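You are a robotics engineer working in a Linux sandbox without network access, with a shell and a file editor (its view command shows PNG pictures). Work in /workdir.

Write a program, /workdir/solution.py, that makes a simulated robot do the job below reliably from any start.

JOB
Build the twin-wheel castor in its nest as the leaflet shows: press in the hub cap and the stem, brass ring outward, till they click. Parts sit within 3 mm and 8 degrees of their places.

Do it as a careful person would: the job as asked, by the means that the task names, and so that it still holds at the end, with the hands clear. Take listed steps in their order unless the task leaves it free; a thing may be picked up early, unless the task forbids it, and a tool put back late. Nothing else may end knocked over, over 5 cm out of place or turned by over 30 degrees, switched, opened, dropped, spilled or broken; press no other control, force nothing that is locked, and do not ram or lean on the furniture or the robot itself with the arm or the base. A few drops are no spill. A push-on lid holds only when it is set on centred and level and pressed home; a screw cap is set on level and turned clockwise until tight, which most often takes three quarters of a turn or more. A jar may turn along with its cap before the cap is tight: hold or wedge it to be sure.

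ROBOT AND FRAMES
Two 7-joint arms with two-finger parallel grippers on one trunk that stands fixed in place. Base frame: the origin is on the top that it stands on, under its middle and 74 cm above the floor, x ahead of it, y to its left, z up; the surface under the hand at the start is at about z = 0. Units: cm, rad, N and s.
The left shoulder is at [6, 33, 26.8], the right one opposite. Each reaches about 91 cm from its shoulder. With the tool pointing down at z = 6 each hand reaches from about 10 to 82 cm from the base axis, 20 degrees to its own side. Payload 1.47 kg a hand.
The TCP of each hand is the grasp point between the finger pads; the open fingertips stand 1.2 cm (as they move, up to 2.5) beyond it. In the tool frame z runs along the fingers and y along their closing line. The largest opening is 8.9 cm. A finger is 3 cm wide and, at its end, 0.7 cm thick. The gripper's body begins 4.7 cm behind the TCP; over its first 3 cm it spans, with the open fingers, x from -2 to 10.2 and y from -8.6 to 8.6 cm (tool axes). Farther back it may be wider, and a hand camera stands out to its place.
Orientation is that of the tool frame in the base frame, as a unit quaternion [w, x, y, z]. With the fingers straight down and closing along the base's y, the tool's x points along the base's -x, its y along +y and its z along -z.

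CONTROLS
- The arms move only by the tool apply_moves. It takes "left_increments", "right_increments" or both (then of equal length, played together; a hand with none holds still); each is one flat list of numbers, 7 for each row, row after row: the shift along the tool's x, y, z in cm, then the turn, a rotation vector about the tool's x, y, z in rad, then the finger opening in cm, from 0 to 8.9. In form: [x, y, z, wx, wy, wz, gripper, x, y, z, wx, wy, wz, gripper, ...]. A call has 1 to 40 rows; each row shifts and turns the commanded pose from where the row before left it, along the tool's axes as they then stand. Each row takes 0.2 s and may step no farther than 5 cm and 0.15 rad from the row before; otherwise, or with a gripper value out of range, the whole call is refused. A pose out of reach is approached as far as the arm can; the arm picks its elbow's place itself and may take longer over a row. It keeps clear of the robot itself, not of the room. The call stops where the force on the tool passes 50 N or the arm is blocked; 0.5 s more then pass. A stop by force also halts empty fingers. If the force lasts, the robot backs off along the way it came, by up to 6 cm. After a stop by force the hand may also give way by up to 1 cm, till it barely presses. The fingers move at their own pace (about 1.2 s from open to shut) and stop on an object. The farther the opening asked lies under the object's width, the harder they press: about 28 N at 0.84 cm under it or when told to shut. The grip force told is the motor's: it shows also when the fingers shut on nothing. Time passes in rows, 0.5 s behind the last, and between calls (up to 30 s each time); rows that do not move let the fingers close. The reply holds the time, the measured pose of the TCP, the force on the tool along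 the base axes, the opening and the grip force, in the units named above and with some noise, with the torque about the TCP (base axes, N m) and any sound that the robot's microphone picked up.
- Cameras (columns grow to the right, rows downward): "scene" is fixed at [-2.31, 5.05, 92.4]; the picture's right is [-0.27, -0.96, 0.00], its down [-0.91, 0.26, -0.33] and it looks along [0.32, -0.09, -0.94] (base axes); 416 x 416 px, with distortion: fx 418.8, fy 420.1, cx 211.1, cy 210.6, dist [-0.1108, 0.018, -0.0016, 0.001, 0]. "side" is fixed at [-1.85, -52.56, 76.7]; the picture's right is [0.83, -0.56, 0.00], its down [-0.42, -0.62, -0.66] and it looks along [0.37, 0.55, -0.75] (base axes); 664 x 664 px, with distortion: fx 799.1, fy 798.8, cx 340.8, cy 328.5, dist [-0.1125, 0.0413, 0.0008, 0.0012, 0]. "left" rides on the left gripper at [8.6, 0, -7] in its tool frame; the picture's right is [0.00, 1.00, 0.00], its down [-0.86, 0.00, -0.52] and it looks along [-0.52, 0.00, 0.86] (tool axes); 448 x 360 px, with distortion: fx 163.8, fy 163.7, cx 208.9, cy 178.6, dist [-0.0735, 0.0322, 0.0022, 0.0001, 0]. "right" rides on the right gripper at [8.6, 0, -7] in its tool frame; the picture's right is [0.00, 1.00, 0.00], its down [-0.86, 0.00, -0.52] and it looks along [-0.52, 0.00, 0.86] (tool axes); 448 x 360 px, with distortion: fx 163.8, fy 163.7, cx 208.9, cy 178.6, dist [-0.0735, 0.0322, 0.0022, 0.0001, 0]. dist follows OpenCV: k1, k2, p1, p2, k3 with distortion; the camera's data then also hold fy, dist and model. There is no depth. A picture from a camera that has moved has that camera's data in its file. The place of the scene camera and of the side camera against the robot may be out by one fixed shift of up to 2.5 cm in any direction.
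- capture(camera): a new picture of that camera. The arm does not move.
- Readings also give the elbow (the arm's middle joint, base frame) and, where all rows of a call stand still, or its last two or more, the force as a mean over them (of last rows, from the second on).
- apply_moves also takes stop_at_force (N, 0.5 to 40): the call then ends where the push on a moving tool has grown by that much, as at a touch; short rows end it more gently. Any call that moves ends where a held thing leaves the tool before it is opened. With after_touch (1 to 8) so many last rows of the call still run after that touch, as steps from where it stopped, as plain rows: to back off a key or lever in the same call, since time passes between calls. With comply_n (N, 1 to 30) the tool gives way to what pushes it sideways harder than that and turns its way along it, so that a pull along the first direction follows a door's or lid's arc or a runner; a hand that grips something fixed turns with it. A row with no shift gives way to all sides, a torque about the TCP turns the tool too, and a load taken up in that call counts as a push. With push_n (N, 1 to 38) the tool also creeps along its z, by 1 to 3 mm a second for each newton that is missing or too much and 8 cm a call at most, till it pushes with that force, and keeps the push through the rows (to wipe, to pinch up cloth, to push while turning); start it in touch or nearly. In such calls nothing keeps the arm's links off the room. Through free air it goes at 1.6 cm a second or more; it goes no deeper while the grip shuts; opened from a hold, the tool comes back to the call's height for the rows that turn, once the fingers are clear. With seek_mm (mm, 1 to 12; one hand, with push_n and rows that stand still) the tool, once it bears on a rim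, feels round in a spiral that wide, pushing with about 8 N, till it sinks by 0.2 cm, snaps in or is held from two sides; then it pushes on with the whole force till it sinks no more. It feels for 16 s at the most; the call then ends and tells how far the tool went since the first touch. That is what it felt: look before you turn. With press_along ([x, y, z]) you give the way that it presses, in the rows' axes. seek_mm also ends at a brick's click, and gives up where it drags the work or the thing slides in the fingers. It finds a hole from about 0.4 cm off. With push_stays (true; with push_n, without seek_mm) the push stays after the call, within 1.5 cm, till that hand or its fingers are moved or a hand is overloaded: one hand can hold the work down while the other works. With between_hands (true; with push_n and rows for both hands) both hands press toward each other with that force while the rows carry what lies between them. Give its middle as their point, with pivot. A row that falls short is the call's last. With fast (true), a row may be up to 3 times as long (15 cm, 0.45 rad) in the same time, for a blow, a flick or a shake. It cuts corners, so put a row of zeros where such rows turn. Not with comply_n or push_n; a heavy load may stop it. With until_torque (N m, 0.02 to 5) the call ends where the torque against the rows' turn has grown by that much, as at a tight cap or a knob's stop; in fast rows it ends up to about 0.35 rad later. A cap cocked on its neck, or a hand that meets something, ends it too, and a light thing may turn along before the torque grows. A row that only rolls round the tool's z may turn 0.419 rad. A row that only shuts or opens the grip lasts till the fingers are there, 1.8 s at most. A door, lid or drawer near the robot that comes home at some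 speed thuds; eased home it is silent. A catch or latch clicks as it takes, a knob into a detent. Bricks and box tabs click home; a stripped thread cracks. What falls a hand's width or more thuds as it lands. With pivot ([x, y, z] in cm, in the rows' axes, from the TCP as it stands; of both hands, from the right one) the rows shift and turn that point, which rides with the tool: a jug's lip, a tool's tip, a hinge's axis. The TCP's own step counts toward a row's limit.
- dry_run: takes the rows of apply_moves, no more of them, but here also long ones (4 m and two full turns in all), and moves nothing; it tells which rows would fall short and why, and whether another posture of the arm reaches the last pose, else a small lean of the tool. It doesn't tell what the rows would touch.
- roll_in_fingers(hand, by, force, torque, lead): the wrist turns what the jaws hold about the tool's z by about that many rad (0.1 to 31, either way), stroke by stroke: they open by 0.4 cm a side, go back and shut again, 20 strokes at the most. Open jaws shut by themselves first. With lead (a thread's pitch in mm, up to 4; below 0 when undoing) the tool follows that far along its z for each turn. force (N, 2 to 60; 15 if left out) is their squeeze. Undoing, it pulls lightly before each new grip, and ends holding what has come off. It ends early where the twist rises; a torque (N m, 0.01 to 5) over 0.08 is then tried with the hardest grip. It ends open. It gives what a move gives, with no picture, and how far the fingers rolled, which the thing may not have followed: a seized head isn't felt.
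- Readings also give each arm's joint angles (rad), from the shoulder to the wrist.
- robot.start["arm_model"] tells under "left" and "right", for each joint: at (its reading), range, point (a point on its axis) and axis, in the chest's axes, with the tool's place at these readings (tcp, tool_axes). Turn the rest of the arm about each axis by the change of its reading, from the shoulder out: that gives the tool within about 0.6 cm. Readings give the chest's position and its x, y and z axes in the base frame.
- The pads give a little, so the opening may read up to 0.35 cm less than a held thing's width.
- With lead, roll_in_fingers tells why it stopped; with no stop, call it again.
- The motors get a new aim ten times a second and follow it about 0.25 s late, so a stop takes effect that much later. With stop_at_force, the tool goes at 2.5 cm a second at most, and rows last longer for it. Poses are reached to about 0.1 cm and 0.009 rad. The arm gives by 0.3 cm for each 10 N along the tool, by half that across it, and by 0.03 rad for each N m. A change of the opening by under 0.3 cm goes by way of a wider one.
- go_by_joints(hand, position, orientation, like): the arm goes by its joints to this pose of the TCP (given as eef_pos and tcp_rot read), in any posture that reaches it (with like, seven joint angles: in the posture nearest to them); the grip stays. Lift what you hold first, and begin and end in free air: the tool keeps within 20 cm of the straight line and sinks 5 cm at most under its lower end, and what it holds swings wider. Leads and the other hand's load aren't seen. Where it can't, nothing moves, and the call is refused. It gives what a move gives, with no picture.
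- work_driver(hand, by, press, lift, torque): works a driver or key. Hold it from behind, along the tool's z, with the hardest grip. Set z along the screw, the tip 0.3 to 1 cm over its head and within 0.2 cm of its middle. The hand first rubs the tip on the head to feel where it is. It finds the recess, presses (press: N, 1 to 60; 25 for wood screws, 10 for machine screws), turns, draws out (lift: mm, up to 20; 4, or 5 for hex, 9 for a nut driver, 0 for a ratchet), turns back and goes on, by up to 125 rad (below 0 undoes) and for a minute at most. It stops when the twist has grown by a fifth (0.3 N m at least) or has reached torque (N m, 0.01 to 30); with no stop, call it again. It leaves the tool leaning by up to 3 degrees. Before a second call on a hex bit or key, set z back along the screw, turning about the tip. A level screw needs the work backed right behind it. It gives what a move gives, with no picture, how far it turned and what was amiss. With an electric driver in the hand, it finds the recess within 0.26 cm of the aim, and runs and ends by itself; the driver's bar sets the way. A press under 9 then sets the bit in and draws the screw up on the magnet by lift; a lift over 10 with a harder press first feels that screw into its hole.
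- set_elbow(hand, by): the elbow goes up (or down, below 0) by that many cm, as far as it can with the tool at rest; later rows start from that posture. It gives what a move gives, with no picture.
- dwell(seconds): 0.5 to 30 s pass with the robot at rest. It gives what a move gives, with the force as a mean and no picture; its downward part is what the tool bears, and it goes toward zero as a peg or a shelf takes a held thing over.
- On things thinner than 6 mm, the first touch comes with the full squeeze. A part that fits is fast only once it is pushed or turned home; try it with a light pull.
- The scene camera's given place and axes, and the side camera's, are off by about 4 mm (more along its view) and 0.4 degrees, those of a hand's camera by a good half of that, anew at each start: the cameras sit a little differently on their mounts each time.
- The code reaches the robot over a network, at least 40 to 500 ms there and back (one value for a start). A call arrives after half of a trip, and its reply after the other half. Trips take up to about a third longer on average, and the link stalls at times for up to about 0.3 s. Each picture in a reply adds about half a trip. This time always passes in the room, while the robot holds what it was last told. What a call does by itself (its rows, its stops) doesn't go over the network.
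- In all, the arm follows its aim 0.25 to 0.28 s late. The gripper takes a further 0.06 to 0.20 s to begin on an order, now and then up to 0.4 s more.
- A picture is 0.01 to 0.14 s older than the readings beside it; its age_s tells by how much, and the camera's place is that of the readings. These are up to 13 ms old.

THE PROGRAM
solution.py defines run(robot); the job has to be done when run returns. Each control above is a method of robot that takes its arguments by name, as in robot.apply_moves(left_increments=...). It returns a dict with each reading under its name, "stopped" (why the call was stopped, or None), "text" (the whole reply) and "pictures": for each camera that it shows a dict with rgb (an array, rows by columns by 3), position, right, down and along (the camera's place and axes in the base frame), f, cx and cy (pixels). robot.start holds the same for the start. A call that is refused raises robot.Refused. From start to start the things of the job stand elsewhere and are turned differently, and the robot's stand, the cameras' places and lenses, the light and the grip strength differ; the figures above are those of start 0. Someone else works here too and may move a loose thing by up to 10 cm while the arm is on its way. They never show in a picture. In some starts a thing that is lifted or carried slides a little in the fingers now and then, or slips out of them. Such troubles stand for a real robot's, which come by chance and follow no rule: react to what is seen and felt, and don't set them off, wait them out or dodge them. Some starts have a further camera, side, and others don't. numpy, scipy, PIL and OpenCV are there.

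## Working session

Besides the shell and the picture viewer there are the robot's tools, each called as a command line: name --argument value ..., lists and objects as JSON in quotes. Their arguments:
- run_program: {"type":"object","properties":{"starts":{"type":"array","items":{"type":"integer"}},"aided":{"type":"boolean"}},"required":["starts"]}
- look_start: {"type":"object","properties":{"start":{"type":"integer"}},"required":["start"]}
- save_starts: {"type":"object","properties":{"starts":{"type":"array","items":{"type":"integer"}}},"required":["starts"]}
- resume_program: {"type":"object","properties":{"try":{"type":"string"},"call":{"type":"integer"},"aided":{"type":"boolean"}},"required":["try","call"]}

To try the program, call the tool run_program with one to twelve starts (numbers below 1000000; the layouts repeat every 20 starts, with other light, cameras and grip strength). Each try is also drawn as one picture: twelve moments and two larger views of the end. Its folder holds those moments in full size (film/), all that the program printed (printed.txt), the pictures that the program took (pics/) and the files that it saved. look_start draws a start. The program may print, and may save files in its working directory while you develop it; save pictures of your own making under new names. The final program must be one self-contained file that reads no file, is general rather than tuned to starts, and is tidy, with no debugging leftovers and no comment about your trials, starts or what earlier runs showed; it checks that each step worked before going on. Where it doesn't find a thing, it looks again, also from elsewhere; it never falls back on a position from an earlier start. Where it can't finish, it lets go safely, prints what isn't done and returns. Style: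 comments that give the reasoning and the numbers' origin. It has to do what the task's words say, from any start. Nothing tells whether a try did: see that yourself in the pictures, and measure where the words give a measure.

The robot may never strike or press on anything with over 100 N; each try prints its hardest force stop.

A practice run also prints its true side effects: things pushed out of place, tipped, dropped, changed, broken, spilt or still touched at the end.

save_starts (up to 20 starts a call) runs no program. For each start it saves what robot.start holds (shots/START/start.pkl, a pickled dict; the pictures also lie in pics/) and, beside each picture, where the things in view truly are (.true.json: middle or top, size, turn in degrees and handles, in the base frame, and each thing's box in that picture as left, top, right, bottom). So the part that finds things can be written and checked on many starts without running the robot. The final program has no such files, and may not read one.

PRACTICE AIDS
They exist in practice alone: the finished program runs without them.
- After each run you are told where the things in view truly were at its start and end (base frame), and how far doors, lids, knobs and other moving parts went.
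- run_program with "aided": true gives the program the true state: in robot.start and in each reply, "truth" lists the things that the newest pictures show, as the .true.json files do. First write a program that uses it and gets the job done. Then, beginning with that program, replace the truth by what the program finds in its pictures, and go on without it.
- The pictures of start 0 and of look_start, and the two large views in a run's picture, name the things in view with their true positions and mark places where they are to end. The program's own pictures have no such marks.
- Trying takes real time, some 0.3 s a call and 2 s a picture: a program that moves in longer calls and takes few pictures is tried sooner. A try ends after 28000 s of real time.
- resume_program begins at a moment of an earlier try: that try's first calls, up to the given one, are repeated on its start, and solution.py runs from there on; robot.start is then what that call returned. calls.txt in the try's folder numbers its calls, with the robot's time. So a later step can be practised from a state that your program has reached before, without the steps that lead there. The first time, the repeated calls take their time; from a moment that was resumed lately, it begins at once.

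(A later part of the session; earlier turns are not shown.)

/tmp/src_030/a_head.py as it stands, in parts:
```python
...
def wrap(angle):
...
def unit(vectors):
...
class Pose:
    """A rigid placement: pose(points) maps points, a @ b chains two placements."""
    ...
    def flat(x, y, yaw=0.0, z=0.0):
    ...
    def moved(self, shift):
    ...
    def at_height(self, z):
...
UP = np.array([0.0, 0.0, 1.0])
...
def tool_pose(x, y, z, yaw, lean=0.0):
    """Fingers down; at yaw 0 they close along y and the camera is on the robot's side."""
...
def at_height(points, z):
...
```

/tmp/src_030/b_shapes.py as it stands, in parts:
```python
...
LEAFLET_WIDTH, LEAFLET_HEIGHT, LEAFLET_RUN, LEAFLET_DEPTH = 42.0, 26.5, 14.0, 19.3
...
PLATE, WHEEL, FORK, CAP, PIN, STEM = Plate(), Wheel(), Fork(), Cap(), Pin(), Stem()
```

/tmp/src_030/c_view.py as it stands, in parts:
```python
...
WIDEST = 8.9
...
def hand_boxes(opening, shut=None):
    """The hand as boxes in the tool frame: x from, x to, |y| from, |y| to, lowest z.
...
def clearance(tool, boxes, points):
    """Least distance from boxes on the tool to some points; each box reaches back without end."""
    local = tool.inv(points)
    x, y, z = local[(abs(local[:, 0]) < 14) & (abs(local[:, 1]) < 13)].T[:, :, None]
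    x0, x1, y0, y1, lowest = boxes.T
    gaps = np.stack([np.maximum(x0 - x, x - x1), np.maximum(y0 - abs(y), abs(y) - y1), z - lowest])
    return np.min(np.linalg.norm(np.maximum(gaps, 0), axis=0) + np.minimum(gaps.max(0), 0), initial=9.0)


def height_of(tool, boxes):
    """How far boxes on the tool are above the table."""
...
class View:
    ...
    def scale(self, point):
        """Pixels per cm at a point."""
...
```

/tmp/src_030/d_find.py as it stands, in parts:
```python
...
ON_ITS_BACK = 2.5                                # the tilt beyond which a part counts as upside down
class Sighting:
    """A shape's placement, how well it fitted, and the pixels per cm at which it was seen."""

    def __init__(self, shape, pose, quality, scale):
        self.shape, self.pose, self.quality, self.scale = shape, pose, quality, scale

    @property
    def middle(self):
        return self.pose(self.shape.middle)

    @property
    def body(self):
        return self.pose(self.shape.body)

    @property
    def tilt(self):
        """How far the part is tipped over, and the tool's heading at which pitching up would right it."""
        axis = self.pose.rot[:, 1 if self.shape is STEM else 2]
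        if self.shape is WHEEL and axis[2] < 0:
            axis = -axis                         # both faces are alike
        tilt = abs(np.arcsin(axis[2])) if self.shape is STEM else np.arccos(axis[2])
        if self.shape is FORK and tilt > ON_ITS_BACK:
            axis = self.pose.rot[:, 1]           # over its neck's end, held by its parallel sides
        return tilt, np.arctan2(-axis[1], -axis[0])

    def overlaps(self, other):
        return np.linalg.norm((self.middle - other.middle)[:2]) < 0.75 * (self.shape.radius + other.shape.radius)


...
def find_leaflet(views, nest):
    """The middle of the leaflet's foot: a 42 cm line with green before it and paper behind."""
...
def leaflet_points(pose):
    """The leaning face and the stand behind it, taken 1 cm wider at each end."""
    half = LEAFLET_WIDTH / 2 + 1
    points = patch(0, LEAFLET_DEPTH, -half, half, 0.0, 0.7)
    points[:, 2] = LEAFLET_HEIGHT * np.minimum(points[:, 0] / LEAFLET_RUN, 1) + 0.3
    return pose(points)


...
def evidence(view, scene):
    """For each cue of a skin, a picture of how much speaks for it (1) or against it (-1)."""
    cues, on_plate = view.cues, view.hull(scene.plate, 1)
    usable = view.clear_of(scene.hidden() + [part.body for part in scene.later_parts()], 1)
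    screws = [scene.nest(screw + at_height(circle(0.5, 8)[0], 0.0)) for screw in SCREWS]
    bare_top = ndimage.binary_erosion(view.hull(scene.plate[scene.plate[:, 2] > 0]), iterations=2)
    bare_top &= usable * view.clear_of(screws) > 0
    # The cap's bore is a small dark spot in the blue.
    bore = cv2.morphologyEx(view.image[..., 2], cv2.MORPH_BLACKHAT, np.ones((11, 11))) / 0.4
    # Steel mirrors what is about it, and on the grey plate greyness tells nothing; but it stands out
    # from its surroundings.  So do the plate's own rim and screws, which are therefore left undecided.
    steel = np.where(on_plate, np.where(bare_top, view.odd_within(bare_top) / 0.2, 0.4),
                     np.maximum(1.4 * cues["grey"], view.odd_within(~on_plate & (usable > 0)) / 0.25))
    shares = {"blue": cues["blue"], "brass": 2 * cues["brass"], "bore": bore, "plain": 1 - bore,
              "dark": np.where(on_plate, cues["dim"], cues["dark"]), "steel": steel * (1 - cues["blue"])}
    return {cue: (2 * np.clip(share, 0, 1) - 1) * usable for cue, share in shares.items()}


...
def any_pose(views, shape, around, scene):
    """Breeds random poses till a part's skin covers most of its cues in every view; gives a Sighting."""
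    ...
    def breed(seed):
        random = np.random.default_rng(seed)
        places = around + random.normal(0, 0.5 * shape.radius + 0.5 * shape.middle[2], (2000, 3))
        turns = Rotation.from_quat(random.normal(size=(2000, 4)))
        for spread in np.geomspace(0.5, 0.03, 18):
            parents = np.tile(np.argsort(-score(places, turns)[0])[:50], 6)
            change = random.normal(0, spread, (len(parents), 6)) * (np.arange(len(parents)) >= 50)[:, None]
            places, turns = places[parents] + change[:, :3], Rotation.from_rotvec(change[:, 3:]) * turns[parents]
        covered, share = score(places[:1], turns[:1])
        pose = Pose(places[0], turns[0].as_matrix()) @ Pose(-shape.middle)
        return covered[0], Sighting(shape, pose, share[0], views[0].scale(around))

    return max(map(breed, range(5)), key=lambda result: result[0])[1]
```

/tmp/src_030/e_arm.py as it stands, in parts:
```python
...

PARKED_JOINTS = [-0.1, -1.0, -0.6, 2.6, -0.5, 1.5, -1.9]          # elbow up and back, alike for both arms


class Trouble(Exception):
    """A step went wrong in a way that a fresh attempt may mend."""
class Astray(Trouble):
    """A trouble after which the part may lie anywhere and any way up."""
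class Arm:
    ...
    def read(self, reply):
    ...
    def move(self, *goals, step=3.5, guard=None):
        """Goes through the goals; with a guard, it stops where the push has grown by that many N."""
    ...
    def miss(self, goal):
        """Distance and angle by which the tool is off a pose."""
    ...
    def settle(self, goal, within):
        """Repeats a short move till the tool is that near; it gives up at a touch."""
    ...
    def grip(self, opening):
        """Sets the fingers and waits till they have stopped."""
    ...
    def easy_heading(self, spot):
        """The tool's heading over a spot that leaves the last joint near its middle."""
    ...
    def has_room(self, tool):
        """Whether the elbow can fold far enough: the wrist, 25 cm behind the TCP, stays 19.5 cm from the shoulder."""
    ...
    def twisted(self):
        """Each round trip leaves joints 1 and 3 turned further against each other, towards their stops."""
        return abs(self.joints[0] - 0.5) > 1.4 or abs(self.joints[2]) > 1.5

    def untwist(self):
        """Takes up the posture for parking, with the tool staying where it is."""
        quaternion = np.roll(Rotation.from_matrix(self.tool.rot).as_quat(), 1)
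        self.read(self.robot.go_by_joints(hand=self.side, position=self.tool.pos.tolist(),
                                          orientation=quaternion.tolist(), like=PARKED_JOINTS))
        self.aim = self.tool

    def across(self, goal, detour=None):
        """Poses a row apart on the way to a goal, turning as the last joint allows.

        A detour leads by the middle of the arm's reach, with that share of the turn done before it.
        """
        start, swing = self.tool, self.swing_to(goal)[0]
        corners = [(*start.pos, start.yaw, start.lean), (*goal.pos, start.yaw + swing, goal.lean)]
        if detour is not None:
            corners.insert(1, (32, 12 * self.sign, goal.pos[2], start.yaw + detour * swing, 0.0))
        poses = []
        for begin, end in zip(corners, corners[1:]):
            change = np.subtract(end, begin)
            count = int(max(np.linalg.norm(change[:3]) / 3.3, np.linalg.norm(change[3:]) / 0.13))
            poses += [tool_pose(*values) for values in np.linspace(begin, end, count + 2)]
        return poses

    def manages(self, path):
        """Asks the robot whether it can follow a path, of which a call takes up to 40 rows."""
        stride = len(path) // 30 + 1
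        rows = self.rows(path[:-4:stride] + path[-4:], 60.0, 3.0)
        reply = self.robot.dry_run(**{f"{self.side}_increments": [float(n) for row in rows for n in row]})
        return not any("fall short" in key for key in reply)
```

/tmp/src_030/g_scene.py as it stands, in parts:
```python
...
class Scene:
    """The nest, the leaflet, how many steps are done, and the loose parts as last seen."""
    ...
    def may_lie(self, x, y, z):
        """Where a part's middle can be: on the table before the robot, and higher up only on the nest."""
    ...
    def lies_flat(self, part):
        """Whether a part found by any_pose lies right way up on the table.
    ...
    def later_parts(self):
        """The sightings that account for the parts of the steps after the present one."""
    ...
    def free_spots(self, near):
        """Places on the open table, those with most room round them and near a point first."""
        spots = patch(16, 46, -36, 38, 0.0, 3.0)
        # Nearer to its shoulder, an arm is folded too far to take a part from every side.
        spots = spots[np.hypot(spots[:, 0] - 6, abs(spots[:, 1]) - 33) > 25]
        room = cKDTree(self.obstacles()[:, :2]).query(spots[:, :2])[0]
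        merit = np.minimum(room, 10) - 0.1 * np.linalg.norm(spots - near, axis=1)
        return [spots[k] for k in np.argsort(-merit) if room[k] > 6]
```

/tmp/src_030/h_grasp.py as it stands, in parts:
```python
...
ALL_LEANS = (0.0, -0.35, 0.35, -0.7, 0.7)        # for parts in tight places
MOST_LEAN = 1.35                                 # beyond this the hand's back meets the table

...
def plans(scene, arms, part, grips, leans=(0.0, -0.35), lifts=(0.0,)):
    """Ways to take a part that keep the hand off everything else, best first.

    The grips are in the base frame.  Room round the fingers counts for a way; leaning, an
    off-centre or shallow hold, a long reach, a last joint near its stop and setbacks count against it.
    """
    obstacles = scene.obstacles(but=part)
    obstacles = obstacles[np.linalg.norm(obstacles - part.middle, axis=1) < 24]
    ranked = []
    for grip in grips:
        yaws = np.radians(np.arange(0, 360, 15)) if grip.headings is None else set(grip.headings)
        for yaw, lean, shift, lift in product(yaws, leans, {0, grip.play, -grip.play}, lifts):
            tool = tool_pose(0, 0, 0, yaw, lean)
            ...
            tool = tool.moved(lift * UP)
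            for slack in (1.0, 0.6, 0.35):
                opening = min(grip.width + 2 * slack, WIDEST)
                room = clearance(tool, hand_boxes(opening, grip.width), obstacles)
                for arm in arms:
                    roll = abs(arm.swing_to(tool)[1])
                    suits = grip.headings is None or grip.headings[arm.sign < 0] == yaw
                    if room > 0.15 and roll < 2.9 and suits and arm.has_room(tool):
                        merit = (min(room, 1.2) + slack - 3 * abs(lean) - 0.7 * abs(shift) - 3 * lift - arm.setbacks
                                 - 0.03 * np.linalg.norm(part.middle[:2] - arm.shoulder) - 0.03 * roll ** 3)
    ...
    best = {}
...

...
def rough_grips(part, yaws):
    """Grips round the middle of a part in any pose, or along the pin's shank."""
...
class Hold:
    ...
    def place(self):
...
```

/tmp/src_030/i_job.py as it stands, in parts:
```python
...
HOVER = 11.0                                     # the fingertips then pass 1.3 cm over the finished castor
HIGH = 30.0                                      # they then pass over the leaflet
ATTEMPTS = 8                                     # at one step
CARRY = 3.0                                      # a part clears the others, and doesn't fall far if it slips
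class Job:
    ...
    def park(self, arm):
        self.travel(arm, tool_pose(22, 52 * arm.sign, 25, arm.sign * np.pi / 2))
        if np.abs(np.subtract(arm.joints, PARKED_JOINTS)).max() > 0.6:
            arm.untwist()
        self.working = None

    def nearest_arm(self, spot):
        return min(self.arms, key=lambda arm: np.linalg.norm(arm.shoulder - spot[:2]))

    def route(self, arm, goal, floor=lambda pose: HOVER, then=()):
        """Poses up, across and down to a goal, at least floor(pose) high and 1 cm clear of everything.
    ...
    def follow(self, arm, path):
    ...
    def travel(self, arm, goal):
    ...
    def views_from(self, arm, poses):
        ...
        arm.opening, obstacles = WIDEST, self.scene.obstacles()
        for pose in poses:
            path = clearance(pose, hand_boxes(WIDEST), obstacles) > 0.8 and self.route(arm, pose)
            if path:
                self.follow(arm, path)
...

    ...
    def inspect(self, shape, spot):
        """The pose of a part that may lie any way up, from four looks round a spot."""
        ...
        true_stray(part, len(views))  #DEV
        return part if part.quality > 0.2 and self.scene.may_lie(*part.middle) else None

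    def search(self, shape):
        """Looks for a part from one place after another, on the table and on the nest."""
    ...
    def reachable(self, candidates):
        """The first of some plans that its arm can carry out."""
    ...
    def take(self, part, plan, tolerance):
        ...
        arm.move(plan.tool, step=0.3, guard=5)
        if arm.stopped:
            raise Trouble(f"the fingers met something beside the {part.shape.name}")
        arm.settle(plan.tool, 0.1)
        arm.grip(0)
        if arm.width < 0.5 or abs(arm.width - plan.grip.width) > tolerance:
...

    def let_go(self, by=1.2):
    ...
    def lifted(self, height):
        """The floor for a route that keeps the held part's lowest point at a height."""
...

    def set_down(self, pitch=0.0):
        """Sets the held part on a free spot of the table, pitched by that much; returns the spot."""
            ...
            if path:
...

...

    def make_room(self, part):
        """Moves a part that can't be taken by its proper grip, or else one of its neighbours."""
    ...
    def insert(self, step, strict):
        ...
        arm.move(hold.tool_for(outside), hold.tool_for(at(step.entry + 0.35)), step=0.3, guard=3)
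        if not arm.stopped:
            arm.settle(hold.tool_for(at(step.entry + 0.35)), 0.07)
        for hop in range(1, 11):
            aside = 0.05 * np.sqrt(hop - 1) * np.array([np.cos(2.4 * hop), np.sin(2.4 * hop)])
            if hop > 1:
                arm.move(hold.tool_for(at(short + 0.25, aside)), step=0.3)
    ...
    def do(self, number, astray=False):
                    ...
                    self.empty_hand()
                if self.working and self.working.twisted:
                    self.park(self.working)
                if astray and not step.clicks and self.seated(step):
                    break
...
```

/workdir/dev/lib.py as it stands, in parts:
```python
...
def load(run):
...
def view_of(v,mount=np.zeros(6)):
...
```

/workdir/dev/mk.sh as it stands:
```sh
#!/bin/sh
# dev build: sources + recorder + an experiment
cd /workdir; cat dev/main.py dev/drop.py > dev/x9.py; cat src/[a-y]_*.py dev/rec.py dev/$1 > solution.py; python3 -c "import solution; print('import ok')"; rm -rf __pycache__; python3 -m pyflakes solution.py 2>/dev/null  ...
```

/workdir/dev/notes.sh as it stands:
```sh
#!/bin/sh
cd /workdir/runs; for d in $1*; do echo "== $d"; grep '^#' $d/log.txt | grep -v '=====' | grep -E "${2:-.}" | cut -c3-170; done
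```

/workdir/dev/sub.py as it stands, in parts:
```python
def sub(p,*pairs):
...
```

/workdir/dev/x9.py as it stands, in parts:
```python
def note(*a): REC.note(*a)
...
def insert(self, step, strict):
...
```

View /workdir/v/a.png

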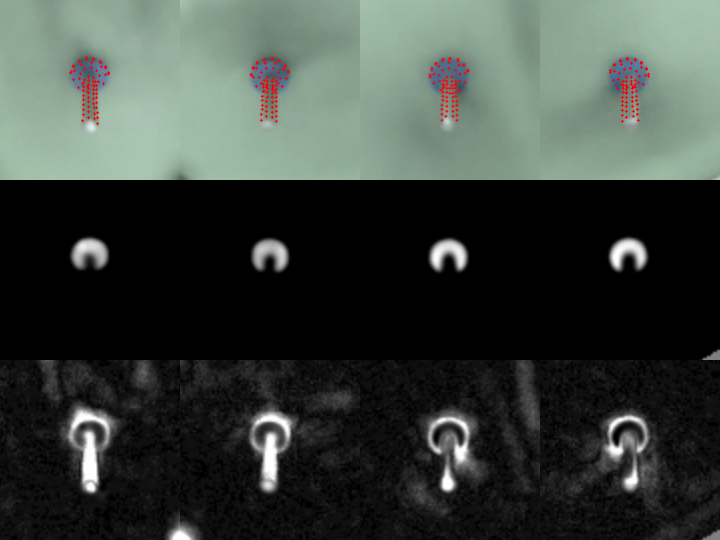

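```bash
cd /workdir/dev; python3 - <<'E'
from sub import sub
sub('src/d_find.py','shares = {"blue": cues["blue"],','shares = {"blue": 1.4 * cues["blue"],',
'''    """The leaning face and the stand behind it, taken 1 cm wider at each end."""
    half = LEAFLET_WIDTH / 2 + 1
''','''    """The leaning face and the stand behind it, with margins for how well the foot is found."""
    half = LEAFLET_WIDTH / 2 + 2
''','''LEAFLET_RUN, 1) + 0.3
    return pose(points)''','''LEAFLET_RUN, 1) + 0.3
    return pose(points - [0.4, 0, 0])''')
sub('src/c_view.py','''each box reaches back without end."""''','''each box reaches back past the wrist."""''',
'''(abs(local[:, 1]) < 13)]''','''(abs(local[:, 1]) < 13) & (local[:, 2] > -34)]''')
sub('src/h_grasp.py','- 3 * abs(lean) -','- 3 * abs(lean - leans[0]) -',
'''    The grips are in the base frame.  Room round the fingers counts for a way; leaning, an
    off-centre or shallow hold,''','''    The grips are in the base frame.  Room round the fingers counts for a way; a lean other than the first,
    an off-centre or shallow hold,''')
s=open('/workdir/src/i_job.py').read()
a=s.index('    def set_down'); b=s.index('    def make_room')
s=s[:a]+'''    def set_down(self, pitch=0.0, turned=0.0):
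        """Sets the held part on a free spot of the table and returns the spot.

        The tool is pitched by `pitch` first, and stands as nearly `turned` from its easy heading as may be.
        """
        hold, arm = self.hold, self.hold.arm
        obstacles = self.scene.obstacles()
        sides = sorted((0, 0.6, -0.6, 1.2, -1.2, 1.9, -1.9, 2.5, -2.5), key=lambda side: abs(wrap(side - turned)))

        def ways():
            for spot, side in product(self.scene.free_spots(hold.place.pos), sides[:7]):
                tool = tool_pose(0, 0, 0, arm.easy_heading(spot) + side, arm.tool.lean + pitch)
                tool = tool.moved(spot - (tool @ hold.pose)(hold.shape.middle))
                tool = tool.at_height(self.lifted(-0.3)(tool))
                tool = tool.moved(max(0.15 - height_of(tool, hand_boxes(hold.width)), 0) * UP)
                upright = tool_pose(*tool.pos[:2], HOVER + 3, tool.yaw)
                # The wrist's links, 25 cm behind the TCP, reach out 12 cm.
                if (np.linalg.norm(spot[:2] - arm.shoulder) < 55 and arm.has_room(tool)
                        and np.linalg.norm(obstacles - tool([0, 0, -25]), axis=1).min() > 13
                        and min(clearance(pose, hand_boxes(WIDEST), obstacles) for pose in (tool, upright)) > 1.0):
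                    yield spot, tool, upright

        for spot, tool, upright in islice(ways(), 30):
            path = self.route(arm, tool.moved(CARRY * UP), self.lifted(CARRY), then=[tool, tool.at_height(HOVER + 1), upright])
            if path:
                break
        else:
            raise Trouble(f"there is no room to set the {hold.shape.name} down")
        self.follow(arm, path)
        arm.move(tool, step=0.15, guard=3)
        note("set down", spot.round(), "lean", round(arm.tool.lean, 2), "z", arm.tool.pos[2], "low", hold.place(hold.shape.body)[:, 2].min().round(2), bool(arm.stopped))  #DEV
        self.let_go(by=3.0)
        arm.move(upright)
        return spot + hold.shape.middle[2] * UP

    def move_away(self, part, plan, pitch=0.0, turned=0.0):
        """Lifts a part out of wherever it lies and sets it on the open table."""
        note("move away", part.shape.name, plan.arm.side, "lean", round(plan.tool.lean, 2), "pitch", round(pitch, 2), "w", round(plan.grip.width, 1))  #DEV
        self.take(part, plan, tolerance=WIDEST)
        arm = plan.arm
        arm.move(arm.tool.moved(2.0 * UP), step=0.3, guard=6)
        if arm.stopped and not self.hold.lost:
            self.let_go()
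            raise Astray(f"the {part.shape.name} is caught on something")
        return self.set_down(pitch, turned)

    def turn_up(self, part):
        """Pitches a fallen part towards its right way up, or else moves it to where there is room for that."""
        shape, (tilt, heading) = part.shape, part.tilt
        any_way = heading + np.radians(np.arange(0, 360, 30))
        # A pin topples from a small tilt; the other parts fall back flat from 50 degrees.
        if tilt > (0.25 if shape is PIN else 0.9):
            pitch = min(tilt - 0.1, MOST_LEAN - LEAST_LEAN)
            yaws = any_way if shape is STEM or (tilt > ON_ITS_BACK and shape is not FORK) else [heading]
            leans = [lean for lean in LEAST_LEAN + np.array([0, 0.15, 0.3]) if lean + pitch < MOST_LEAN + 0.01]
            plan = self.reachable(plans(self.scene, self.arms, part, rough_grips(part, yaws), leans))
            if plan:
                return self.move_away(part, plan, pitch)
        for yaws in ([heading, heading + np.pi], any_way):
            plan = self.reachable(plans(self.scene, self.arms, part, rough_grips(part, yaws), ALL_LEANS, (0, 0.25, 0.5)))
            if plan:
                return self.move_away(part, plan, turned=plan.tool.yaw - heading)
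        raise Astray(f"there is no room to take the fallen {shape.name}")

    def retrieve(self, shape):
        """Finds a part that has fallen or is missing, and leaves it right way up on the table."""
        part = self.search(shape)
        for _ in range(6):
            later = self.scene.later_parts()
            self.scene.loose = [other for other in self.scene.loose if other in later or
                                (other.shape is not shape and not other.overlaps(part))] + [part]
            self.limber()
            if self.scene.lies_flat(part):
                return part
            part = self.inspect(shape, self.turn_up(part)) or self.search(shape)
        raise Astray(f"the {shape.name} won't lie right way up")

'''+s[b:]
open('/workdir/src/i_job.py','w').write(s)
sub('src/i_job.py','''                if self.working and self.working.twisted:
                    self.park(self.working)
''','''                self.limber()
''','''    def nearest_arm(self''','''    def limber(self):
        """Parks the working arm, which mends its posture, if that has drifted too far."""
        if self.working and self.working.twisted:
            self.park(self.working)

    def nearest_arm(self''',
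'''        if arm.stopped:
            raise Trouble(f"the fingers met something beside the {part.shape.name}")
        arm.settle(plan.tool, 0.1)
''','''        if not arm.stopped:
            arm.settle(plan.tool, 0.1)
        elif arm.miss(plan.tool)[0] > 0.4:       # any nearer, it is the table that a fingertip has touched
            raise Trouble(f"the fingers met something beside the {part.shape.name}")
''')
sub('src/h_grasp.py','''MOST_LEAN = 1.35                                 # beyond this the hand's back meets the table''',
'''LEAST_LEAN, MOST_LEAN = -0.6, 1.35               # beyond these the camera or the hand's back meets the table''')
E
python3 t_any.py 023 0 4 5 10 15 18 & python3 - <<'E'
import sys; sys.path.insert(0,'/workdir/dev')
from t_any import *
d=load('031_start15'); n=d['nests']['right']; n=Pose.flat(*n[0][:2],n[1])
sc=Scene(n,find_leaflet([view_of(r) for r in d['views'][:2]],n))
for a in (28,36):
    vs=[view_of(d['views'][i],d['mounts'][d['views'][i]['side']]) for i in range(a,a+4)]
    p=any_pose(vs,PIN,np.array([35,-18,.5]),sc); print('standing',p.pose.pos.round(1),round(p.quality,2),p.tilt[0].round(2))
E
wait; ./mk.sh x9.py
```

```text
standing [ 35.  -17.9  -0. ] 0.39 0.01
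standing [ 35.  -17.9   0. ] 0.36 0.07
[0] 1 0 axle pin spot [ 2.6 -0.4  0.7] q 0.64 err [-0.1  0.  -0.2] tilt 99 true 99 11.4 s
[0] 1 4 axle pin spot [-2.  -1.7  1.1] q 0.42 err [-0.   0.  -0.1] tilt 102 true 103 10.3 s
[0] 2 5 hub cap spot [ 0.1 -0.2 -0.2] q 0.47 err [-0.1  0.  -0.2] tilt 89 true 82 9.3 s
[0] 1 10 axle pin spot [-2.8  0.2  0.7] q 0.63 err [-0.1  0.  -0.3] tilt 103 true 99 10.0 s
[1] 4 15 hub cap spot [ 0.  -0.1  0.2] q 0.9 err [ 0.  -0.1 -0.2] tilt 25 true 0 8.0 s
[0] 1 18 hub cap spot [-0.1  0.   0.9] q 0.81 err [-0.  0. -0.] tilt 155 true 180 9.7 s
import ok
```

```bash
cd /workdir; echo "ATTEMPTS = 4" >> dev/drop.py; dev/mk.sh x9.py
```

```text
import ok
```

run_program --starts '[0,8,15]' --aided true

```text
start 0: the program ran to its end; ended at 1035 s after 573 calls; force stops 0; side effects: none; picture: runs/032_start0/film.png
truly, at the start (base frame, cm): axle pin middle [21.0, 4.9, 3.0], turned -33.0 degrees; tyred wheel middle [34.5, 5.7, 0.8], turned 59.0 degrees; tyred wheel middle [35.1, -17.9, 0.8], turned 167.0 degrees; castor fork middle [32.5, 16.7, 0.9], turned 112.0 degrees; hub cap middle [30.0, -29.6, 0.6], turned 143.0 degrees; castor stem middle [28.6, -24.1, 0.7], turned 3.0 degrees; leaflet middle [60.0, 1.8, 13.3], turned -85.0 degrees
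truly, at the end (base frame, cm): axle pin middle [32.9, -3.0, 3.7], turned 2.0 degrees; tyred wheel middle [32.9, -3.1, 2.0], turned 59.0 degrees; tyred wheel middle [39.7, -16.9, 0.8], turned -155.0 degrees; castor fork middle [16.1, -8.3, 0.9], turned -79.0 degrees; hub cap middle [30.0, -29.6, 0.6], turned 143.0 degrees; castor stem middle [28.6, -24.1, 0.7], turned 3.0 degrees
Step 1: the axle pin slipped out of the fingers.
Step 2: the wheel slipped out of the fingers.
Step 3: the fork slipped out of the fingers.
Step 3: the fingers shut at 0.0 cm, not on the fork.
Step 3: the right hand can't get where it has to go.
Step 3: the right hand can't get where it has to go.
Not put in: fork, wheel, hub cap, stem.

start 8: the program ran to its end; ended at 2161 s after 1116 calls; force stops 0; side effects: none; picture: runs/032_start8/film.png
truly, at the start (base frame, cm): axle pin middle [36.2, 10.8, 3.0], turned -118.0 degrees; tyred wheel middle [26.1, -7.6, 0.8], turned 25.0 degrees; tyred wheel middle [26.7, -17.8, 0.8], turned -83.0 degrees; castor fork middle [36.6, 21.6, 0.9], turned 135.0 degrees; hub cap middle [18.8, 0.0, 0.6], turned 49.0 degrees; castor stem middle [33.9, -9.9, 0.7], turned -2.0 degrees; leaflet middle [56.8, -4.5, 13.3], turned -88.0 degrees
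truly, at the end (base frame, cm): axle pin middle [32.9, 2.1, 3.7], turned -165.0 degrees; tyred wheel middle [24.2, -13.8, 2.5], turned -157.0 degrees; tyred wheel middle [32.9, 2.1, 2.0], turned -53.0 degrees; castor fork middle [37.4, -24.5, 0.9], turned 176.0 degrees; hub cap middle [18.8, 0.0, 0.6], turned 49.0 degrees; castor stem middle [33.8, -11.1, 0.7], turned 2.0 degrees
Step 1: the axle pin slipped out of the fingers.
Step 2: the wheel slipped out of the fingers.
Step 3: the fork slipped out of the fingers.
Step 3: the fork won't lie right way up.
Step 3: the fork won't lie right way up.
Step 3: the fork isn't to be found.
Not put in: fork, wheel, hub cap, stem.

start 15: the program ran to its end; ended at 1698 s after 887 calls; force stops 0; side effects: castor wheel high on the floor; picture: runs/032_start15/film.png
truly, at the start (base frame, cm): axle pin middle [10.2, 11.9, 3.0], turned -68.0 degrees; tyred wheel middle [25.3, 5.5, 0.8], turned -90.0 degrees; tyred wheel middle [15.5, -8.3, 0.8], turned 99.0 degrees; castor fork middle [24.3, 17.5, 0.9], turned 151.0 degrees; hub cap middle [22.7, -6.6, 0.6], turned -80.0 degrees; castor stem middle [29.3, -7.5, 0.7], turned -34.0 degrees; leaflet middle [53.8, -9.2, 13.3], turned -77.0 degrees
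truly, at the end (base frame, cm): axle pin middle [33.0, 2.0, 3.7], turned -141.0 degrees; tyred wheel middle [33.0, 2.0, 2.0], turned -180.0 degrees; tyred wheel middle [-45.2, 3.7, -71.5], turned 128.0 degrees; castor fork middle [33.5, 0.7, 3.7], turned 133.0 degrees; hub cap middle [22.7, -6.6, 0.6], turned -80.0 degrees; castor stem middle [29.3, -7.5, 0.7], turned -34.0 degrees
Step 1: the axle pin slipped out of the fingers.
Step 1: the right hand can't get where it has to go.
Step 2: the wheel slipped out of the fingers.
Step 3: the fork slipped out of the fingers.
Step 4: the wheel slipped out of the fingers.
Step 4: the wheel isn't to be found.
Step 4: the wheel isn't to be found.
Step 4: the wheel isn't to be found.
Not put in: wheel, hub cap, stem.
```

```bash
cd /workdir; for s in 0 8 15; do dev/notes.sh 032_start$s 'DROP|TROUBLE|stray|move away|set down|spots \[\]' | cut -c1-130| head -64; done
```

```text
== 032_start0
DROP axle pin [29.7 -4.5  6. ]
TROUBLE the axle pin slipped out of the fingers
stray axle pin v 24 4 q 0.47 [30.1  1.4  1.9] tilt 98 true ([29.8, 1.4, 1.9], 101)
move away axle pin right lean 0.0 pitch 0.0 w 0.8
set down [19. -0.  0.] lean -0.0 z 2.9 low 0.05 True
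stray axle pin v 28 4 q 0.7 [19.8  2.   0.6] tilt 100 true ([19.7, 2.0, 0.8], 99)
move away axle pin right lean -0.6 pitch 1.64 w 0.8
set down [19. -0.  0.] lean 1.05 z 3.29 low 0.03 True
stray axle pin v 32 4 q 0.44 [18.9 -0.8  2.9] tilt 1 true ([18.8, -0.7, 3.0], 0)
DROP wheel [37.3 -9.3  8.3]
TROUBLE the wheel slipped out of the fingers
stray wheel v 49 4 q 0.71 [34.6  5.7  0.4] tilt 3 true ([34.5, 5.7, 0.8], 0)
DROP fork [28.3  1.1  8.3]
TROUBLE the fork slipped out of the fingers
stray fork v 68 4 q 0.64 [21.8 -2.1  0.6] tilt 177 true ([21.8, -2.1, 0.9], 90)
move away fork right lean -0.6 pitch 1.95 w 4.9
TROUBLE the fingers shut at 0.0 cm, not on the fork
TROUBLE the right hand can't get where it has to go
stray fork v 78 4 q 0.63 [18.7 -8.9  0.7] tilt 176 true ([18.7, -9.0, 0.9], 90)
move away fork left lean 0.0 pitch 0.0 w 4.9
set down [16. -9.  0.] lean 0.0 z 2.7 low -0.29 False
stray fork v 82 4 q 0.6 [16.  -9.   0.7] tilt 177 true ([16.0, -8.9, 0.9], 90)
move away fork left lean 0.0 pitch 0.0 w 4.8
set down [16. -9.  0.] lean -0.0 z 2.67 low -0.2 False
stray fork v 86 4 q 0.59 [15.7 -9.2  0.7] tilt 178 true ([15.8, -9.1, 0.9], 90)
move away fork left lean -0.6 pitch 1.95 w 4.9
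set down [16. -9.  0.] lean 1.35 z 4.06 low 1.14 False
TROUBLE the right hand can't get where it has to go
== 032_start8
DROP axle pin [40.   1.7  6. ]
TROUBLE the axle pin slipped out of the fingers
stray axle pin v 24 4 q 0.69 [39.9  7.4  0.7] tilt 98 true ([39.9, 7.3, 0.8], 99)
move away axle pin right lean -0.6 pitch 1.61 w 0.8
set down [19. 11.  0.] lean 1.02 z 4.92 low 0.07 True
stray axle pin v 28 4 q 0.41 [18.8 11.1  2.9] tilt 3 true ([18.8, 11.2, 3.0], 0)
DROP wheel [34.4 -5.   8.3]
TROUBLE the wheel slipped out of the fingers
stray wheel v 45 4 q 0.73 [ 26.8 -17.8   0.4] tilt 30 true ([26.7, -17.8, 0.8], 0)
DROP fork [39.5  2.5  8.3]
TROUBLE the fork slipped out of the fingers
stray fork v 64 4 q 0.54 [41.5 -3.6  0.7] tilt 173 true ([41.5, -3.5, 0.9], 90)
move away fork right lean 0.0 pitch 0.0 w 6.4
set down [ 38. -24.   0.] lean 0.0 z 2.43 low -0.31 False
stray fork v 68 4 q 0.61 [ 37.5 -24.4   0.7] tilt 175 true ([37.4, -24.3, 0.9], 90)
move away fork right lean 0.0 pitch 0.0 w 4.8
set down [ 38. -24.   0.] lean 0.0 z 2.65 low -0.3 False
stray fork v 72 4 q 0.59 [ 37.4 -24.7   0.7] tilt 178 true ([37.4, -24.6, 0.9], 90)
move away fork right lean 0.0 pitch 0.0 w 4.8
set down [ 38. -24.   0.] lean 0.01 z 2.64 low -0.2 False
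stray fork v 76 4 q 0.6 [ 37.7 -24.4   0.7] tilt 175 true ([37.7, -24.3, 0.9], 90)
move away fork right lean 0.0 pitch 0.0 w 4.9
set down [ 38. -24.   0.] lean 0.01 z 2.71 low -0.24 False
stray fork v 80 4 q 0.6 [ 37.5 -24.5   0.7] tilt 175 true ([37.5, -24.5, 0.9], 90)
move away fork right lean 0.0 pitch 0.0 w 4.9
set down [ 38. -24.   0.] lean 0.0 z 2.74 low -0.17 False
stray fork v 84 4 q 0.6 [ 37.6 -24.5   0.7] tilt 177 true ([37.5, -24.4, 0.9], 90)
move away fork right lean 0.0 pitch 0.0 w 4.9
set down [ 38. -24.   0.] lean 0.0 z 2.45 low -0.39 False
stray fork v 88 4 q 0.61 [ 37.7 -24.6   0.6] tilt 175 true ([37.7, -24.5, 0.9], 90)
TROUBLE the fork won't lie right way up
stray fork v 100 4 q 0.33 [35.  -7.9  0.7] tilt 177 true ([37.7, -24.5, 0.9], 90)
move away fork right lean 0.0 pitch 0.0 w 4.9
set down [ 21. -12.   0.] lean 0.0 z 2.63 low -0.25 False
stray fork v 104 4 q 0.44 [ 22.4 -11.5   1.5] tilt 136 true ([37.7, -24.5, 0.9], 90)
move away fork right lean -0.6 pitch 1.95 w 4.5
set down [ 24. -15.   0.] lean 1.36 z 4.0 low 1.39 False
stray fork v 108 4 q 0.19 [ 23.7 -13.7   2.9] tilt 97 true ([37.7, -24.5, 0.9], 90)
stray fork v 116 4 q 0.19 [ 23.7 -13.7   2.9] tilt 99 true ([37.7, -24.5, 0.9], 90)
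stray fork v 120 4 q 0.1 [ 37.7 -24.6   0.8] tilt 143 true ([37.7, -24.5, 0.9], 90)
stray fork v 128 4 q 0.6 [ 37.7 -24.6   0.7] tilt 177 true ([37.7, -24.5, 0.9], 90)
move away fork right lean 0.0 pitch 0.0 w 4.8
set down [ 38. -24.   0.] lean 0.0 z 2.72 low -0.23 False
stray fork v 132 4 q 0.61 [ 37.6 -24.4   0.7] tilt 177 true ([37.6, -24.4, 0.9], 90)
move away fork right lean 0.0 pitch 0.0 w 4.9
set down [ 38. -24.   0.] lean 0.0 z 2.55 low -0.28 False
stray fork v 136 4 q 0.6 [ 37.5 -24.6   0.7] tilt 176 true ([37.4, -24.5, 0.9], 90)
move away fork right lean 0.0 pitch 0.0 w 4.9
set down [ 38. -24.   0.] lean 0.0 z 2.7 low -0.27 False
stray fork v 140 4 q 0.6 [ 37.6 -24.7   0.7] tilt 177 true ([37.6, -24.6, 0.9], 90)
move away fork right lean 0.0 pitch 0.0 w 4.8
set down [ 38. -24.   0.] lean -0.0 z 2.57 low -0.28 False
stray fork v 144 4 q 0.61 [ 37.5 -24.6   0.7] tilt 176 true ([37.4, -24.5, 0.9], 90)
TROUBLE the fork won't lie right way up
stray fork v 156 4 q 0.18 [ 24.8 -13.8   2.8] tilt 98 true ([37.4, -24.5, 0.9], 90)
stray fork v 160 4 q 0.1 [ 37.4 -24.6   0.8] tilt 143 true ([37.4, -24.5, 0.9], 90)
stray fork v 168 4 q 0.18 [ 23.6 -13.8   3. ] tilt 91 true ([37.4, -24.5, 0.9], 90)
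stray fork v 172 4 q 0.1 [ 37.6 -24.6   0.9] tilt 172 true ([37.4, -24.5, 0.9], 90)
stray fork v 180 4 q 0.2 [ 23.7 -13.8   2.9] tilt 96 true ([37.4, -24.5, 0.9], 90)
stray fork v 184 4 q 0.09 [ 37.5 -24.6   0.9] tilt 174 true ([37.4, -24.5, 0.9], 90)
TROUBLE the fork isn't to be found
== 032_start15
DROP axle pin [33.8 -3.9  6. ]
TROUBLE the axle pin slipped out of the fingers
stray axle pin v 24 4 q 0.69 [36.  -9.1  0.8] tilt 98 true ([35.8, -9.1, 0.8], 99)
move away axle pin right lean -0.6 pitch 1.61 w 0.8
set down [ 35. -18.   0.] lean 1.01 z 3.02 low -0.36 False
stray axle pin v 28 4 q 0.58 [ 35.3 -18.1   0.6] tilt 102 true ([35.2, -18.1, 0.8], 99)
move away axle pin right lean -0.6 pitch 1.68 w 0.8
set down [ 35. -18.   0.] lean 1.08 z 3.17 low -0.02 True
TROUBLE the right hand can't get where it has to go
stray axle pin v 37 4 q 0.35 [ 35.2 -18.3   2.8] tilt 0 true ([35.2, -18.3, 3.0], 0)
DROP wheel [31.9  7.6  8.3]
TROUBLE the wheel slipped out of the fingers
stray wheel v 54 4 q 0.62 [25.3  5.6  0.5] tilt 8 true ([25.3, 5.5, 0.8], 0)
TROUBLE the fork slipped out of the fingers
stray fork v 73 4 q 0.65 [18.8 11.8  0.8] tilt 177 true ([18.9, 11.7, 0.9], 90)
move away fork left lean -0.6 pitch 1.95 w 4.9
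set down [32. 29.  0.] lean 1.35 z 3.95 low 0.89 False
stray fork v 77 4 q 0.61 [31.5 30.2  0.7] tilt 5 true ([31.6, 30.2, 0.9], 90)
DROP wheel [27.1  1.   8.3]
TROUBLE the wheel slipped out of the fingers
stray wheel v 96 4 q -0.96 [26.6 44.5  2.6] tilt 73 true ([33.0, 2.0, 2.0], 0)
stray wheel v 100 4 q -0.98 [10.3 44.8  2.2] tilt 75 true ([33.0, 2.0, 2.0], 0)
spots []
spots []
TROUBLE the wheel isn't to be found
stray wheel v 120 4 q -0.96 [20.7 50.1  2.1] tilt 80 true ([33.0, 2.0, 2.0], 0)
stray wheel v 124 4 q -0.97 [10.4 46.3  2.1] tilt 71 true ([33.0, 2.0, 2.0], 0)
spots []
spots []
TROUBLE the wheel isn't to be found
stray wheel v 144 4 q -0.95 [25.9 43.5  2.7] tilt 74 true ([33.0, 2.0, 2.0], 0)
stray wheel v 148 4 q -0.97 [10.5 47.8  2.1] tilt 71 true ([33.0, 2.0, 2.0], 0)
spots []
spots []
TROUBLE the wheel isn't to be found
```

```bash
cd /workdir; f() { sed -E 's/ F\[[^]]*\] T\[[^]]*\]//' | cut -c1-270; }; grep -B7 "can't get where" runs/032_start0/log.txt | f; echo; grep -B9 "can't get where" runs/032_start15/log.txt | f
```

```text
# TROUBLE the fingers shut at 0.0 cm, not on the fork
415 apply r  3r d[0.0, 0.0, 0.0] g2.0 t693.2 p[21.58, -1.48, 2.93] yaw-57.2 z[0.308, -0.473] w1.96 f0.0 j[-0.7, -0.7, 2.0, 2.3, 0.2, 0.9, -1.0]
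416 apply r  3r d[-5.13, 0.1, -7.59] g2.0 t694.4 p[21.64, -1.45, 12.03] yaw-57.1 z[0.306, -0.469] w2.01 f0.0 j[-0.4, -0.5, 1.7, 2.3, 0.1, 1.1, -1.0]
417 dwell r  t695.6 p[21.66, -1.47, 12.01] yaw-57.1 z[0.307, -0.474] w2.01 f0.0 j[-0.4, -0.5, 1.7, 2.3, 0.1, 1.2, -1.0]
418 captu r  | view 72
419 dry_r r  18r d[-45.71, -14.59, 1.39] g2.0 | every row is in reach
420 apply r  21r d[-45.53, -14.54, 1.34] g2.0 t703.9 p[21.71, -29.88, 11.95] yaw-75.6 z[0.067, -0.253] w2.01 f0.0 j[0.2, -1.3, 0.4, 3.2, 0.1, 1.2, -1.5] | right hand out of reach, approached as far as the arm can: row 11 (row 11: the arm would meet the robot's body; sho
# TROUBLE the right hand can't get where it has to go
--
565 apply l  3r d[0.0, 0.0, 0.0] g7.8 t1016.6 p[16.58, -7.29, 4.07] yaw68.7 z[-0.356, -0.91] w7.82 f0.1 j[1.1, 0.5, -0.3, 2.7, 2.0, 1.4, -3.1]
566 apply l  3r d[7.71, -0.01, -1.77] g7.8 t1017.9 p[16.55, -7.51, 12.04] yaw68.8 z[-0.354, -0.91] w7.82 f0.0 j[1.1, 0.1, -0.3, 2.8, 2.0, 1.3, -2.9]
567 apply l  10r d[1.27, 0.03, -1.33] g7.8 t1020.5 p[16.55, -7.3, 14.07] yaw68.8 z[0.004, 0.001] w7.82 f0.1 j[1.1, -0.1, 0.3, 2.4, 0.0, 0.8, -0.6]
568 dry_r l  25r d[-60.66, 10.19, -10.95] g7.8 | every row is in reach
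569 apply l  28r d[-60.67, 10.16, -10.95] g7.8 t1027.0 p[22.19, 51.82, 24.92] yaw90.1 z[-0.004, -0.001] w7.82 f0.0 j[0.0, -1.1, -0.6, 2.6, -0.5, 1.5, -1.8]
570 dry_r r  22r d[6.35, -31.29, 13.05] g8.9 | every row is in reach
571 apply r  25r d[6.25, -31.38, 13.05] g8.9 t1030.8 p[18.64, -30.1, 13.85] yaw-167.3 z[0.0, -0.004] w8.85 f0.2 j[-0.1, -1.6, 0.4, 3.2, 0.4, 1.6, -0.3] | right hand out of reach, approached as far as the arm can: row 14 (row 14: the arm would meet the robot's body; shor
# TROUBLE the right hand can't get where it has to go

221 dry_r r  15r d[5.79, -2.82, 2.56] g8.9 | right hand would fall short: row 3, 4 (row 3: joint 1, 5 at its end (1 is at the shoulder); short by 1.3 cm and 0.035 rad; another posture of the arm reaches the last pose)
222 dry_r r  12r d[8.87, 2.58, 2.5] g8.9 | right hand would fall short: row 6, 8, 10 (row 6: joint 1, 5 at its end (1 is at the shoulder); short by 1.1 cm and 0.122 rad; another posture of the arm reaches the last pose)
223 dry_r r  14r d[8.59, 3.19, 2.44] g8.9 | right hand would fall short: row 6, 8, 10, 13 (row 6: joint 1, 5 at its end (1 is at the shoulder); short by 1.0 cm and 0.122 rad; another posture of the arm reaches the last pose)
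224 dry_r r  16r d[9.53, -2.25, 2.56] g8.9 | right hand would fall short: row 3, 4 (row 3: joint 1, 5 at its end (1 is at the shoulder); short by 1.3 cm and 0.035 rad; another posture of the arm reaches the last pose)
225 dry_r r  13r d[12.18, 3.98, 2.7] g8.9 | right hand would fall short: row 6, 7, 8, 9, 10, 11, 12 (row 6: joint 1, 5 at its end (1 is at the shoulder); short by 1.4 cm and 0.122 rad; another posture of the arm reaches the last pose)
226 dry_r r  16r d[10.44, 7.02, 2.43] g8.9 | right hand would fall short: row 6, 8, 10, 12, 14, 15 (row 6: joint 1, 5 at its end (1 is at the shoulder); short by 0.5 cm and 0.07 rad; another posture of the arm reaches the last pose)
227 dry_r r  17r d[13.09, -1.27, 2.56] g8.9 | right hand would fall short: row 3, 4, 13 (row 3: joint 1, 5 at its end (1 is at the shoulder); short by 1.3 cm and 0.035 rad; another posture of the arm reaches the last pose)
228 dry_r r  10r d[4.11, -8.63, -15.75] g8.9 | every row is in reach
229 apply r  14r d[3.96, -8.64, -15.76] g8.9 t376.8 p[28.07, -15.13, 30.29] yaw-139.2 z[-0.005, 0.066] w8.91 f0.2 j[2.4, 0.4, -2.2, 2.0, -2.7, -1.4, 2.5]
# TROUBLE the right hand can't get where it has to go
```

```bash
cd /workdir/dev; python3 - <<'E'
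from sub import sub
sub('src/e_arm.py','''        poses = []
        for begin, end in zip(corners, corners[1:]):
            change = np.subtract(end, begin)
            count = int(max(np.linalg.norm(change[:3]) / 3.3, np.linalg.norm(change[3:]) / 0.13))
            poses += [tool_pose(*values) for values in np.linspace(begin, end, count + 2)]
        return poses
''','''        poses = []
        for begin, end in zip(corners, corners[1:]):
            change = np.subtract(end, begin)
            count = int(max(np.linalg.norm(change[:3]) / 3.3, np.linalg.norm(change[3:]) / 0.13))
            line = np.linspace(begin, end, count + 2)
            # The way bends round the shoulder, near which the arm would have to fold too far.
            spokes, run = line[:, :2] - self.shoulder, np.linalg.norm(line[:, :2] - begin[:2], axis=1)
            radii = np.linalg.norm(spokes, axis=1)
            least = np.minimum(24, np.minimum(radii[0] + run, radii[-1] + run[::-1]))
            line[:, :2] = self.shoulder + unit(spokes) * np.maximum(radii, least)[:, None]
            poses += [tool_pose(*values) for values in line]
        return poses
''',
'''        """Each round trip leaves joints 1 and 3 turned further against each other, towards their stops."""
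        return abs(self.joints[0] - 0.5) > 1.4 or abs(self.joints[2]) > 1.5

    def untwist(self):
        """Takes up the posture for parking, with the tool staying where it is."""
        quaternion = np.roll(Rotation.from_matrix(self.tool.rot).as_quat(), 1)
        self.read(self.robot.go_by_joints(hand=self.side, position=self.tool.pos.tolist(),
                                          orientation=quaternion.tolist(), like=PARKED_JOINTS))
''','''        """Round trips turn joints 1 and 3 against each other towards their stops; a steep lean may flip joint 5."""
        return abs(self.joints[0] - 0.5) > 1.4 or abs(self.joints[2]) > 1.5 or abs(self.joints[4]) > 1.6

    def go_by_joints(self, goal, like):
        quaternion = np.roll(Rotation.from_matrix(goal.rot).as_quat(), 1)
        self.read(self.robot.go_by_joints(hand=self.side, position=goal.pos.tolist(),
                                          orientation=quaternion.tolist(), like=like))
''','''PARKED_JOINTS = [-0.1, -1.0, -0.6, 2.6, -0.5, 1.5, -1.9]          # elbow up and back, alike for both arms


''','')
sub('src/i_job.py','''        self.travel(arm, tool_pose(22, 52 * arm.sign, 25, arm.sign * np.pi / 2))
        if np.abs(np.subtract(arm.joints, PARKED_JOINTS)).max() > 0.6:
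            arm.untwist()
        self.working = None
''','''        """Takes an empty hand out to its side, and the arm back to a posture far from its joints' stops."""
        goal = tool_pose(22, 52 * arm.sign, HIGH, arm.sign * np.pi / 2)
        path = self.route(arm, goal)
        if path:
            arm.move(*path)
        if arm.miss(goal)[0] > 1.0:
            arm.move(arm.tool.at_height(HIGH))
        # A move by joints may sink by 5 cm and stray by 20, so it has to begin high up.
        if arm.tool.pos[2] < HIGH - 5:
            raise Trouble(f"the {arm.side} hand can't be drawn back")
        if arm.miss(goal)[0] > 1.0 or np.abs(np.subtract(arm.joints, PARKED_JOINTS)).max() > 0.6:
            arm.go_by_joints(goal, PARKED_JOINTS)
        self.working = None
''','''ATTEMPTS = 8 ''','''PARKED_JOINTS = [-0.1, -1.0, -0.6, 2.5, -0.5, 1.6, -1.9]         # elbow up and back, alike for both arms
ATTEMPTS = 8 ''',
'''        for pose in poses:
            path = clearance''','''        for pose in poses:
            self.limber()
            path = clearance''',
'''                upright = tool_pose(*tool.pos[:2], HOVER + 3, tool.yaw)
''','''                upright = tool_pose(*tool.pos[:2], HOVER + 3, tool.yaw)
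                righting = tool_pose(*spot[:2], 3.0, tool.yaw - turned, LEAST_LEAN if stays_fallen else 0.0)
''','for pose in (tool, upright)) > 1.0):','for pose in (tool, upright, righting)) > 1.0):',
'''    def set_down(self, pitch=0.0, turned=0.0):
        """Sets the held part on a free spot of the table and returns the spot.

        The tool is pitched by `pitch` first, and stands as nearly `turned` from its easy heading as may be.
        """
''','''    def set_down(self, pitch=0.0, turned=None):
        """Sets the held part on a free spot of the table, pitched by that much, and returns the spot.

        For a part that is still to be righted, `turned` is the tool's heading less the one needed for that.
        """
        stays_fallen, turned = turned is not None, turned or 0.0
''','def move_away(self, part, plan, pitch=0.0, turned=0.0):','def move_away(self, part, plan, pitch=0.0, turned=None):',
'''        return part if part.quality > 0.2 and self.scene.may_lie(*part.middle) else None
''','''        # Wheel and fork have one colour, and so have pin and cap; a poor fit may be the other one.
        other = {WHEEL: FORK, FORK: WHEEL, PIN: CAP}.get(shape)
        if other and 0.2 < part.quality < 0.55 and any_pose(views, other, part.middle, self.scene).cover > part.cover:
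            return None
        return part if part.quality > 0.2 and self.scene.may_lie(*part.middle) else None
''')
sub('src/g_scene.py','''if room[k] > 6]''','''if room[k] > 6 and np.linalg.norm((spots[k] - near)[:2]) > 6]''',
'''those with most room round them and near a point first."""''','''not far from a point and with most room round them first."""''')
sub('src/d_find.py','''        return covered[0], Sighting(shape, pose, share[0], views[0].scale(around))

    return max(map(breed, range(5)), key=lambda result: result[0])[1]
''','''        return Sighting(shape, pose, share[0], views[0].scale(around), covered[0])

    return max(map(breed, range(5)), key=lambda sighting: sighting.cover)
''','''    """A shape's placement, how well it fitted, and the pixels per cm at which it was seen."""

    def __init__(self, shape, pose, quality, scale):
        self.shape, self.pose, self.quality, self.scale = shape, pose, quality, scale
''','''    """A shape's placement, how well it fitted, the pixels per cm at which it was seen, and the area it explains."""

    def __init__(self, shape, pose, quality, scale, cover=0.0):
        self.shape, self.pose, self.quality, self.scale, self.cover = shape, pose, quality, scale, cover
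''')
E
cat > t_q.py <<'E'
from t_any import *
def go(run,a,spot):
    d=load(run); n=d['nests']['right']; n=Pose.flat(*n[0][:2],n[1])
    sc=Scene(n,find_leaflet([view_of(r) for r in d['views'][:2]],n)); sc.done=2
    vs=[view_of(d['views'][i],d['mounts'][d['views'][i]['side']]) for i in range(a,a+4)]
    print(run,a,[(s.name,round((p:=any_pose(vs,s,np.array(spot),sc)).quality,2),round(p.cover,1),p.middle.round(1).tolist(),round(np.degrees(p.tilt[0]))) for s in (FORK,WHEEL)],flush=True)
if sys.argv[1]=='0': go('032_start8',100,(35,-7.9,.7)); go('032_start8',104,(22.4,-11.5,1.5)); go('032_start8',108,(23.7,-13.7,2.5))
else: go('032_start8',64,(41.5,-3.5,.9)); go('032_start8',45,(26.7,-17.8,.8)); go('032_start15',77,(31.5,30.2,.9))
E
python3 t_q.py 0 & python3 t_q.py 1; wait
```

```text
032_start8 100 [('fork', np.float64(0.4), np.float64(28.8), [34.6, -6.8, 1.9], 122), ('wheel', np.float64(0.56), np.float64(36.9), [34.8, -6.9, 1.1], 45)]
032_start8 64 [('fork', np.float64(0.55), np.float64(52.0), [41.6, -4.0, 0.7], 173), ('wheel', np.float64(0.53), np.float64(37.2), [41.7, -4.2, 0.8], 36)]
032_start8 45 [('fork', np.float64(0.45), np.float64(37.3), [26.9, -17.7, 1.3], 44), ('wheel', np.float64(0.72), np.float64(53.3), [26.8, -17.8, 0.4], 26)]
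032_start8 104 [('fork', np.float64(0.44), np.float64(36.3), [22.2, -12.1, 1.3], 46), ('wheel', np.float64(0.71), np.float64(52.5), [22.1, -12.0, 0.6], 24)]
032_start15 77 [('fork', np.float64(0.61), np.float64(58.3), [31.5, 30.7, 0.7], 4), ('wheel', np.float64(0.56), np.float64(41.1), [31.3, 30.8, 0.7], 32)]
032_start8 108 [('fork', np.float64(0.19), np.float64(11.6), [24.1, -13.7, 2.7], 98), ('wheel', np.float64(0.5), np.float64(25.0), [24.2, -13.8, 2.3], 88)]
```

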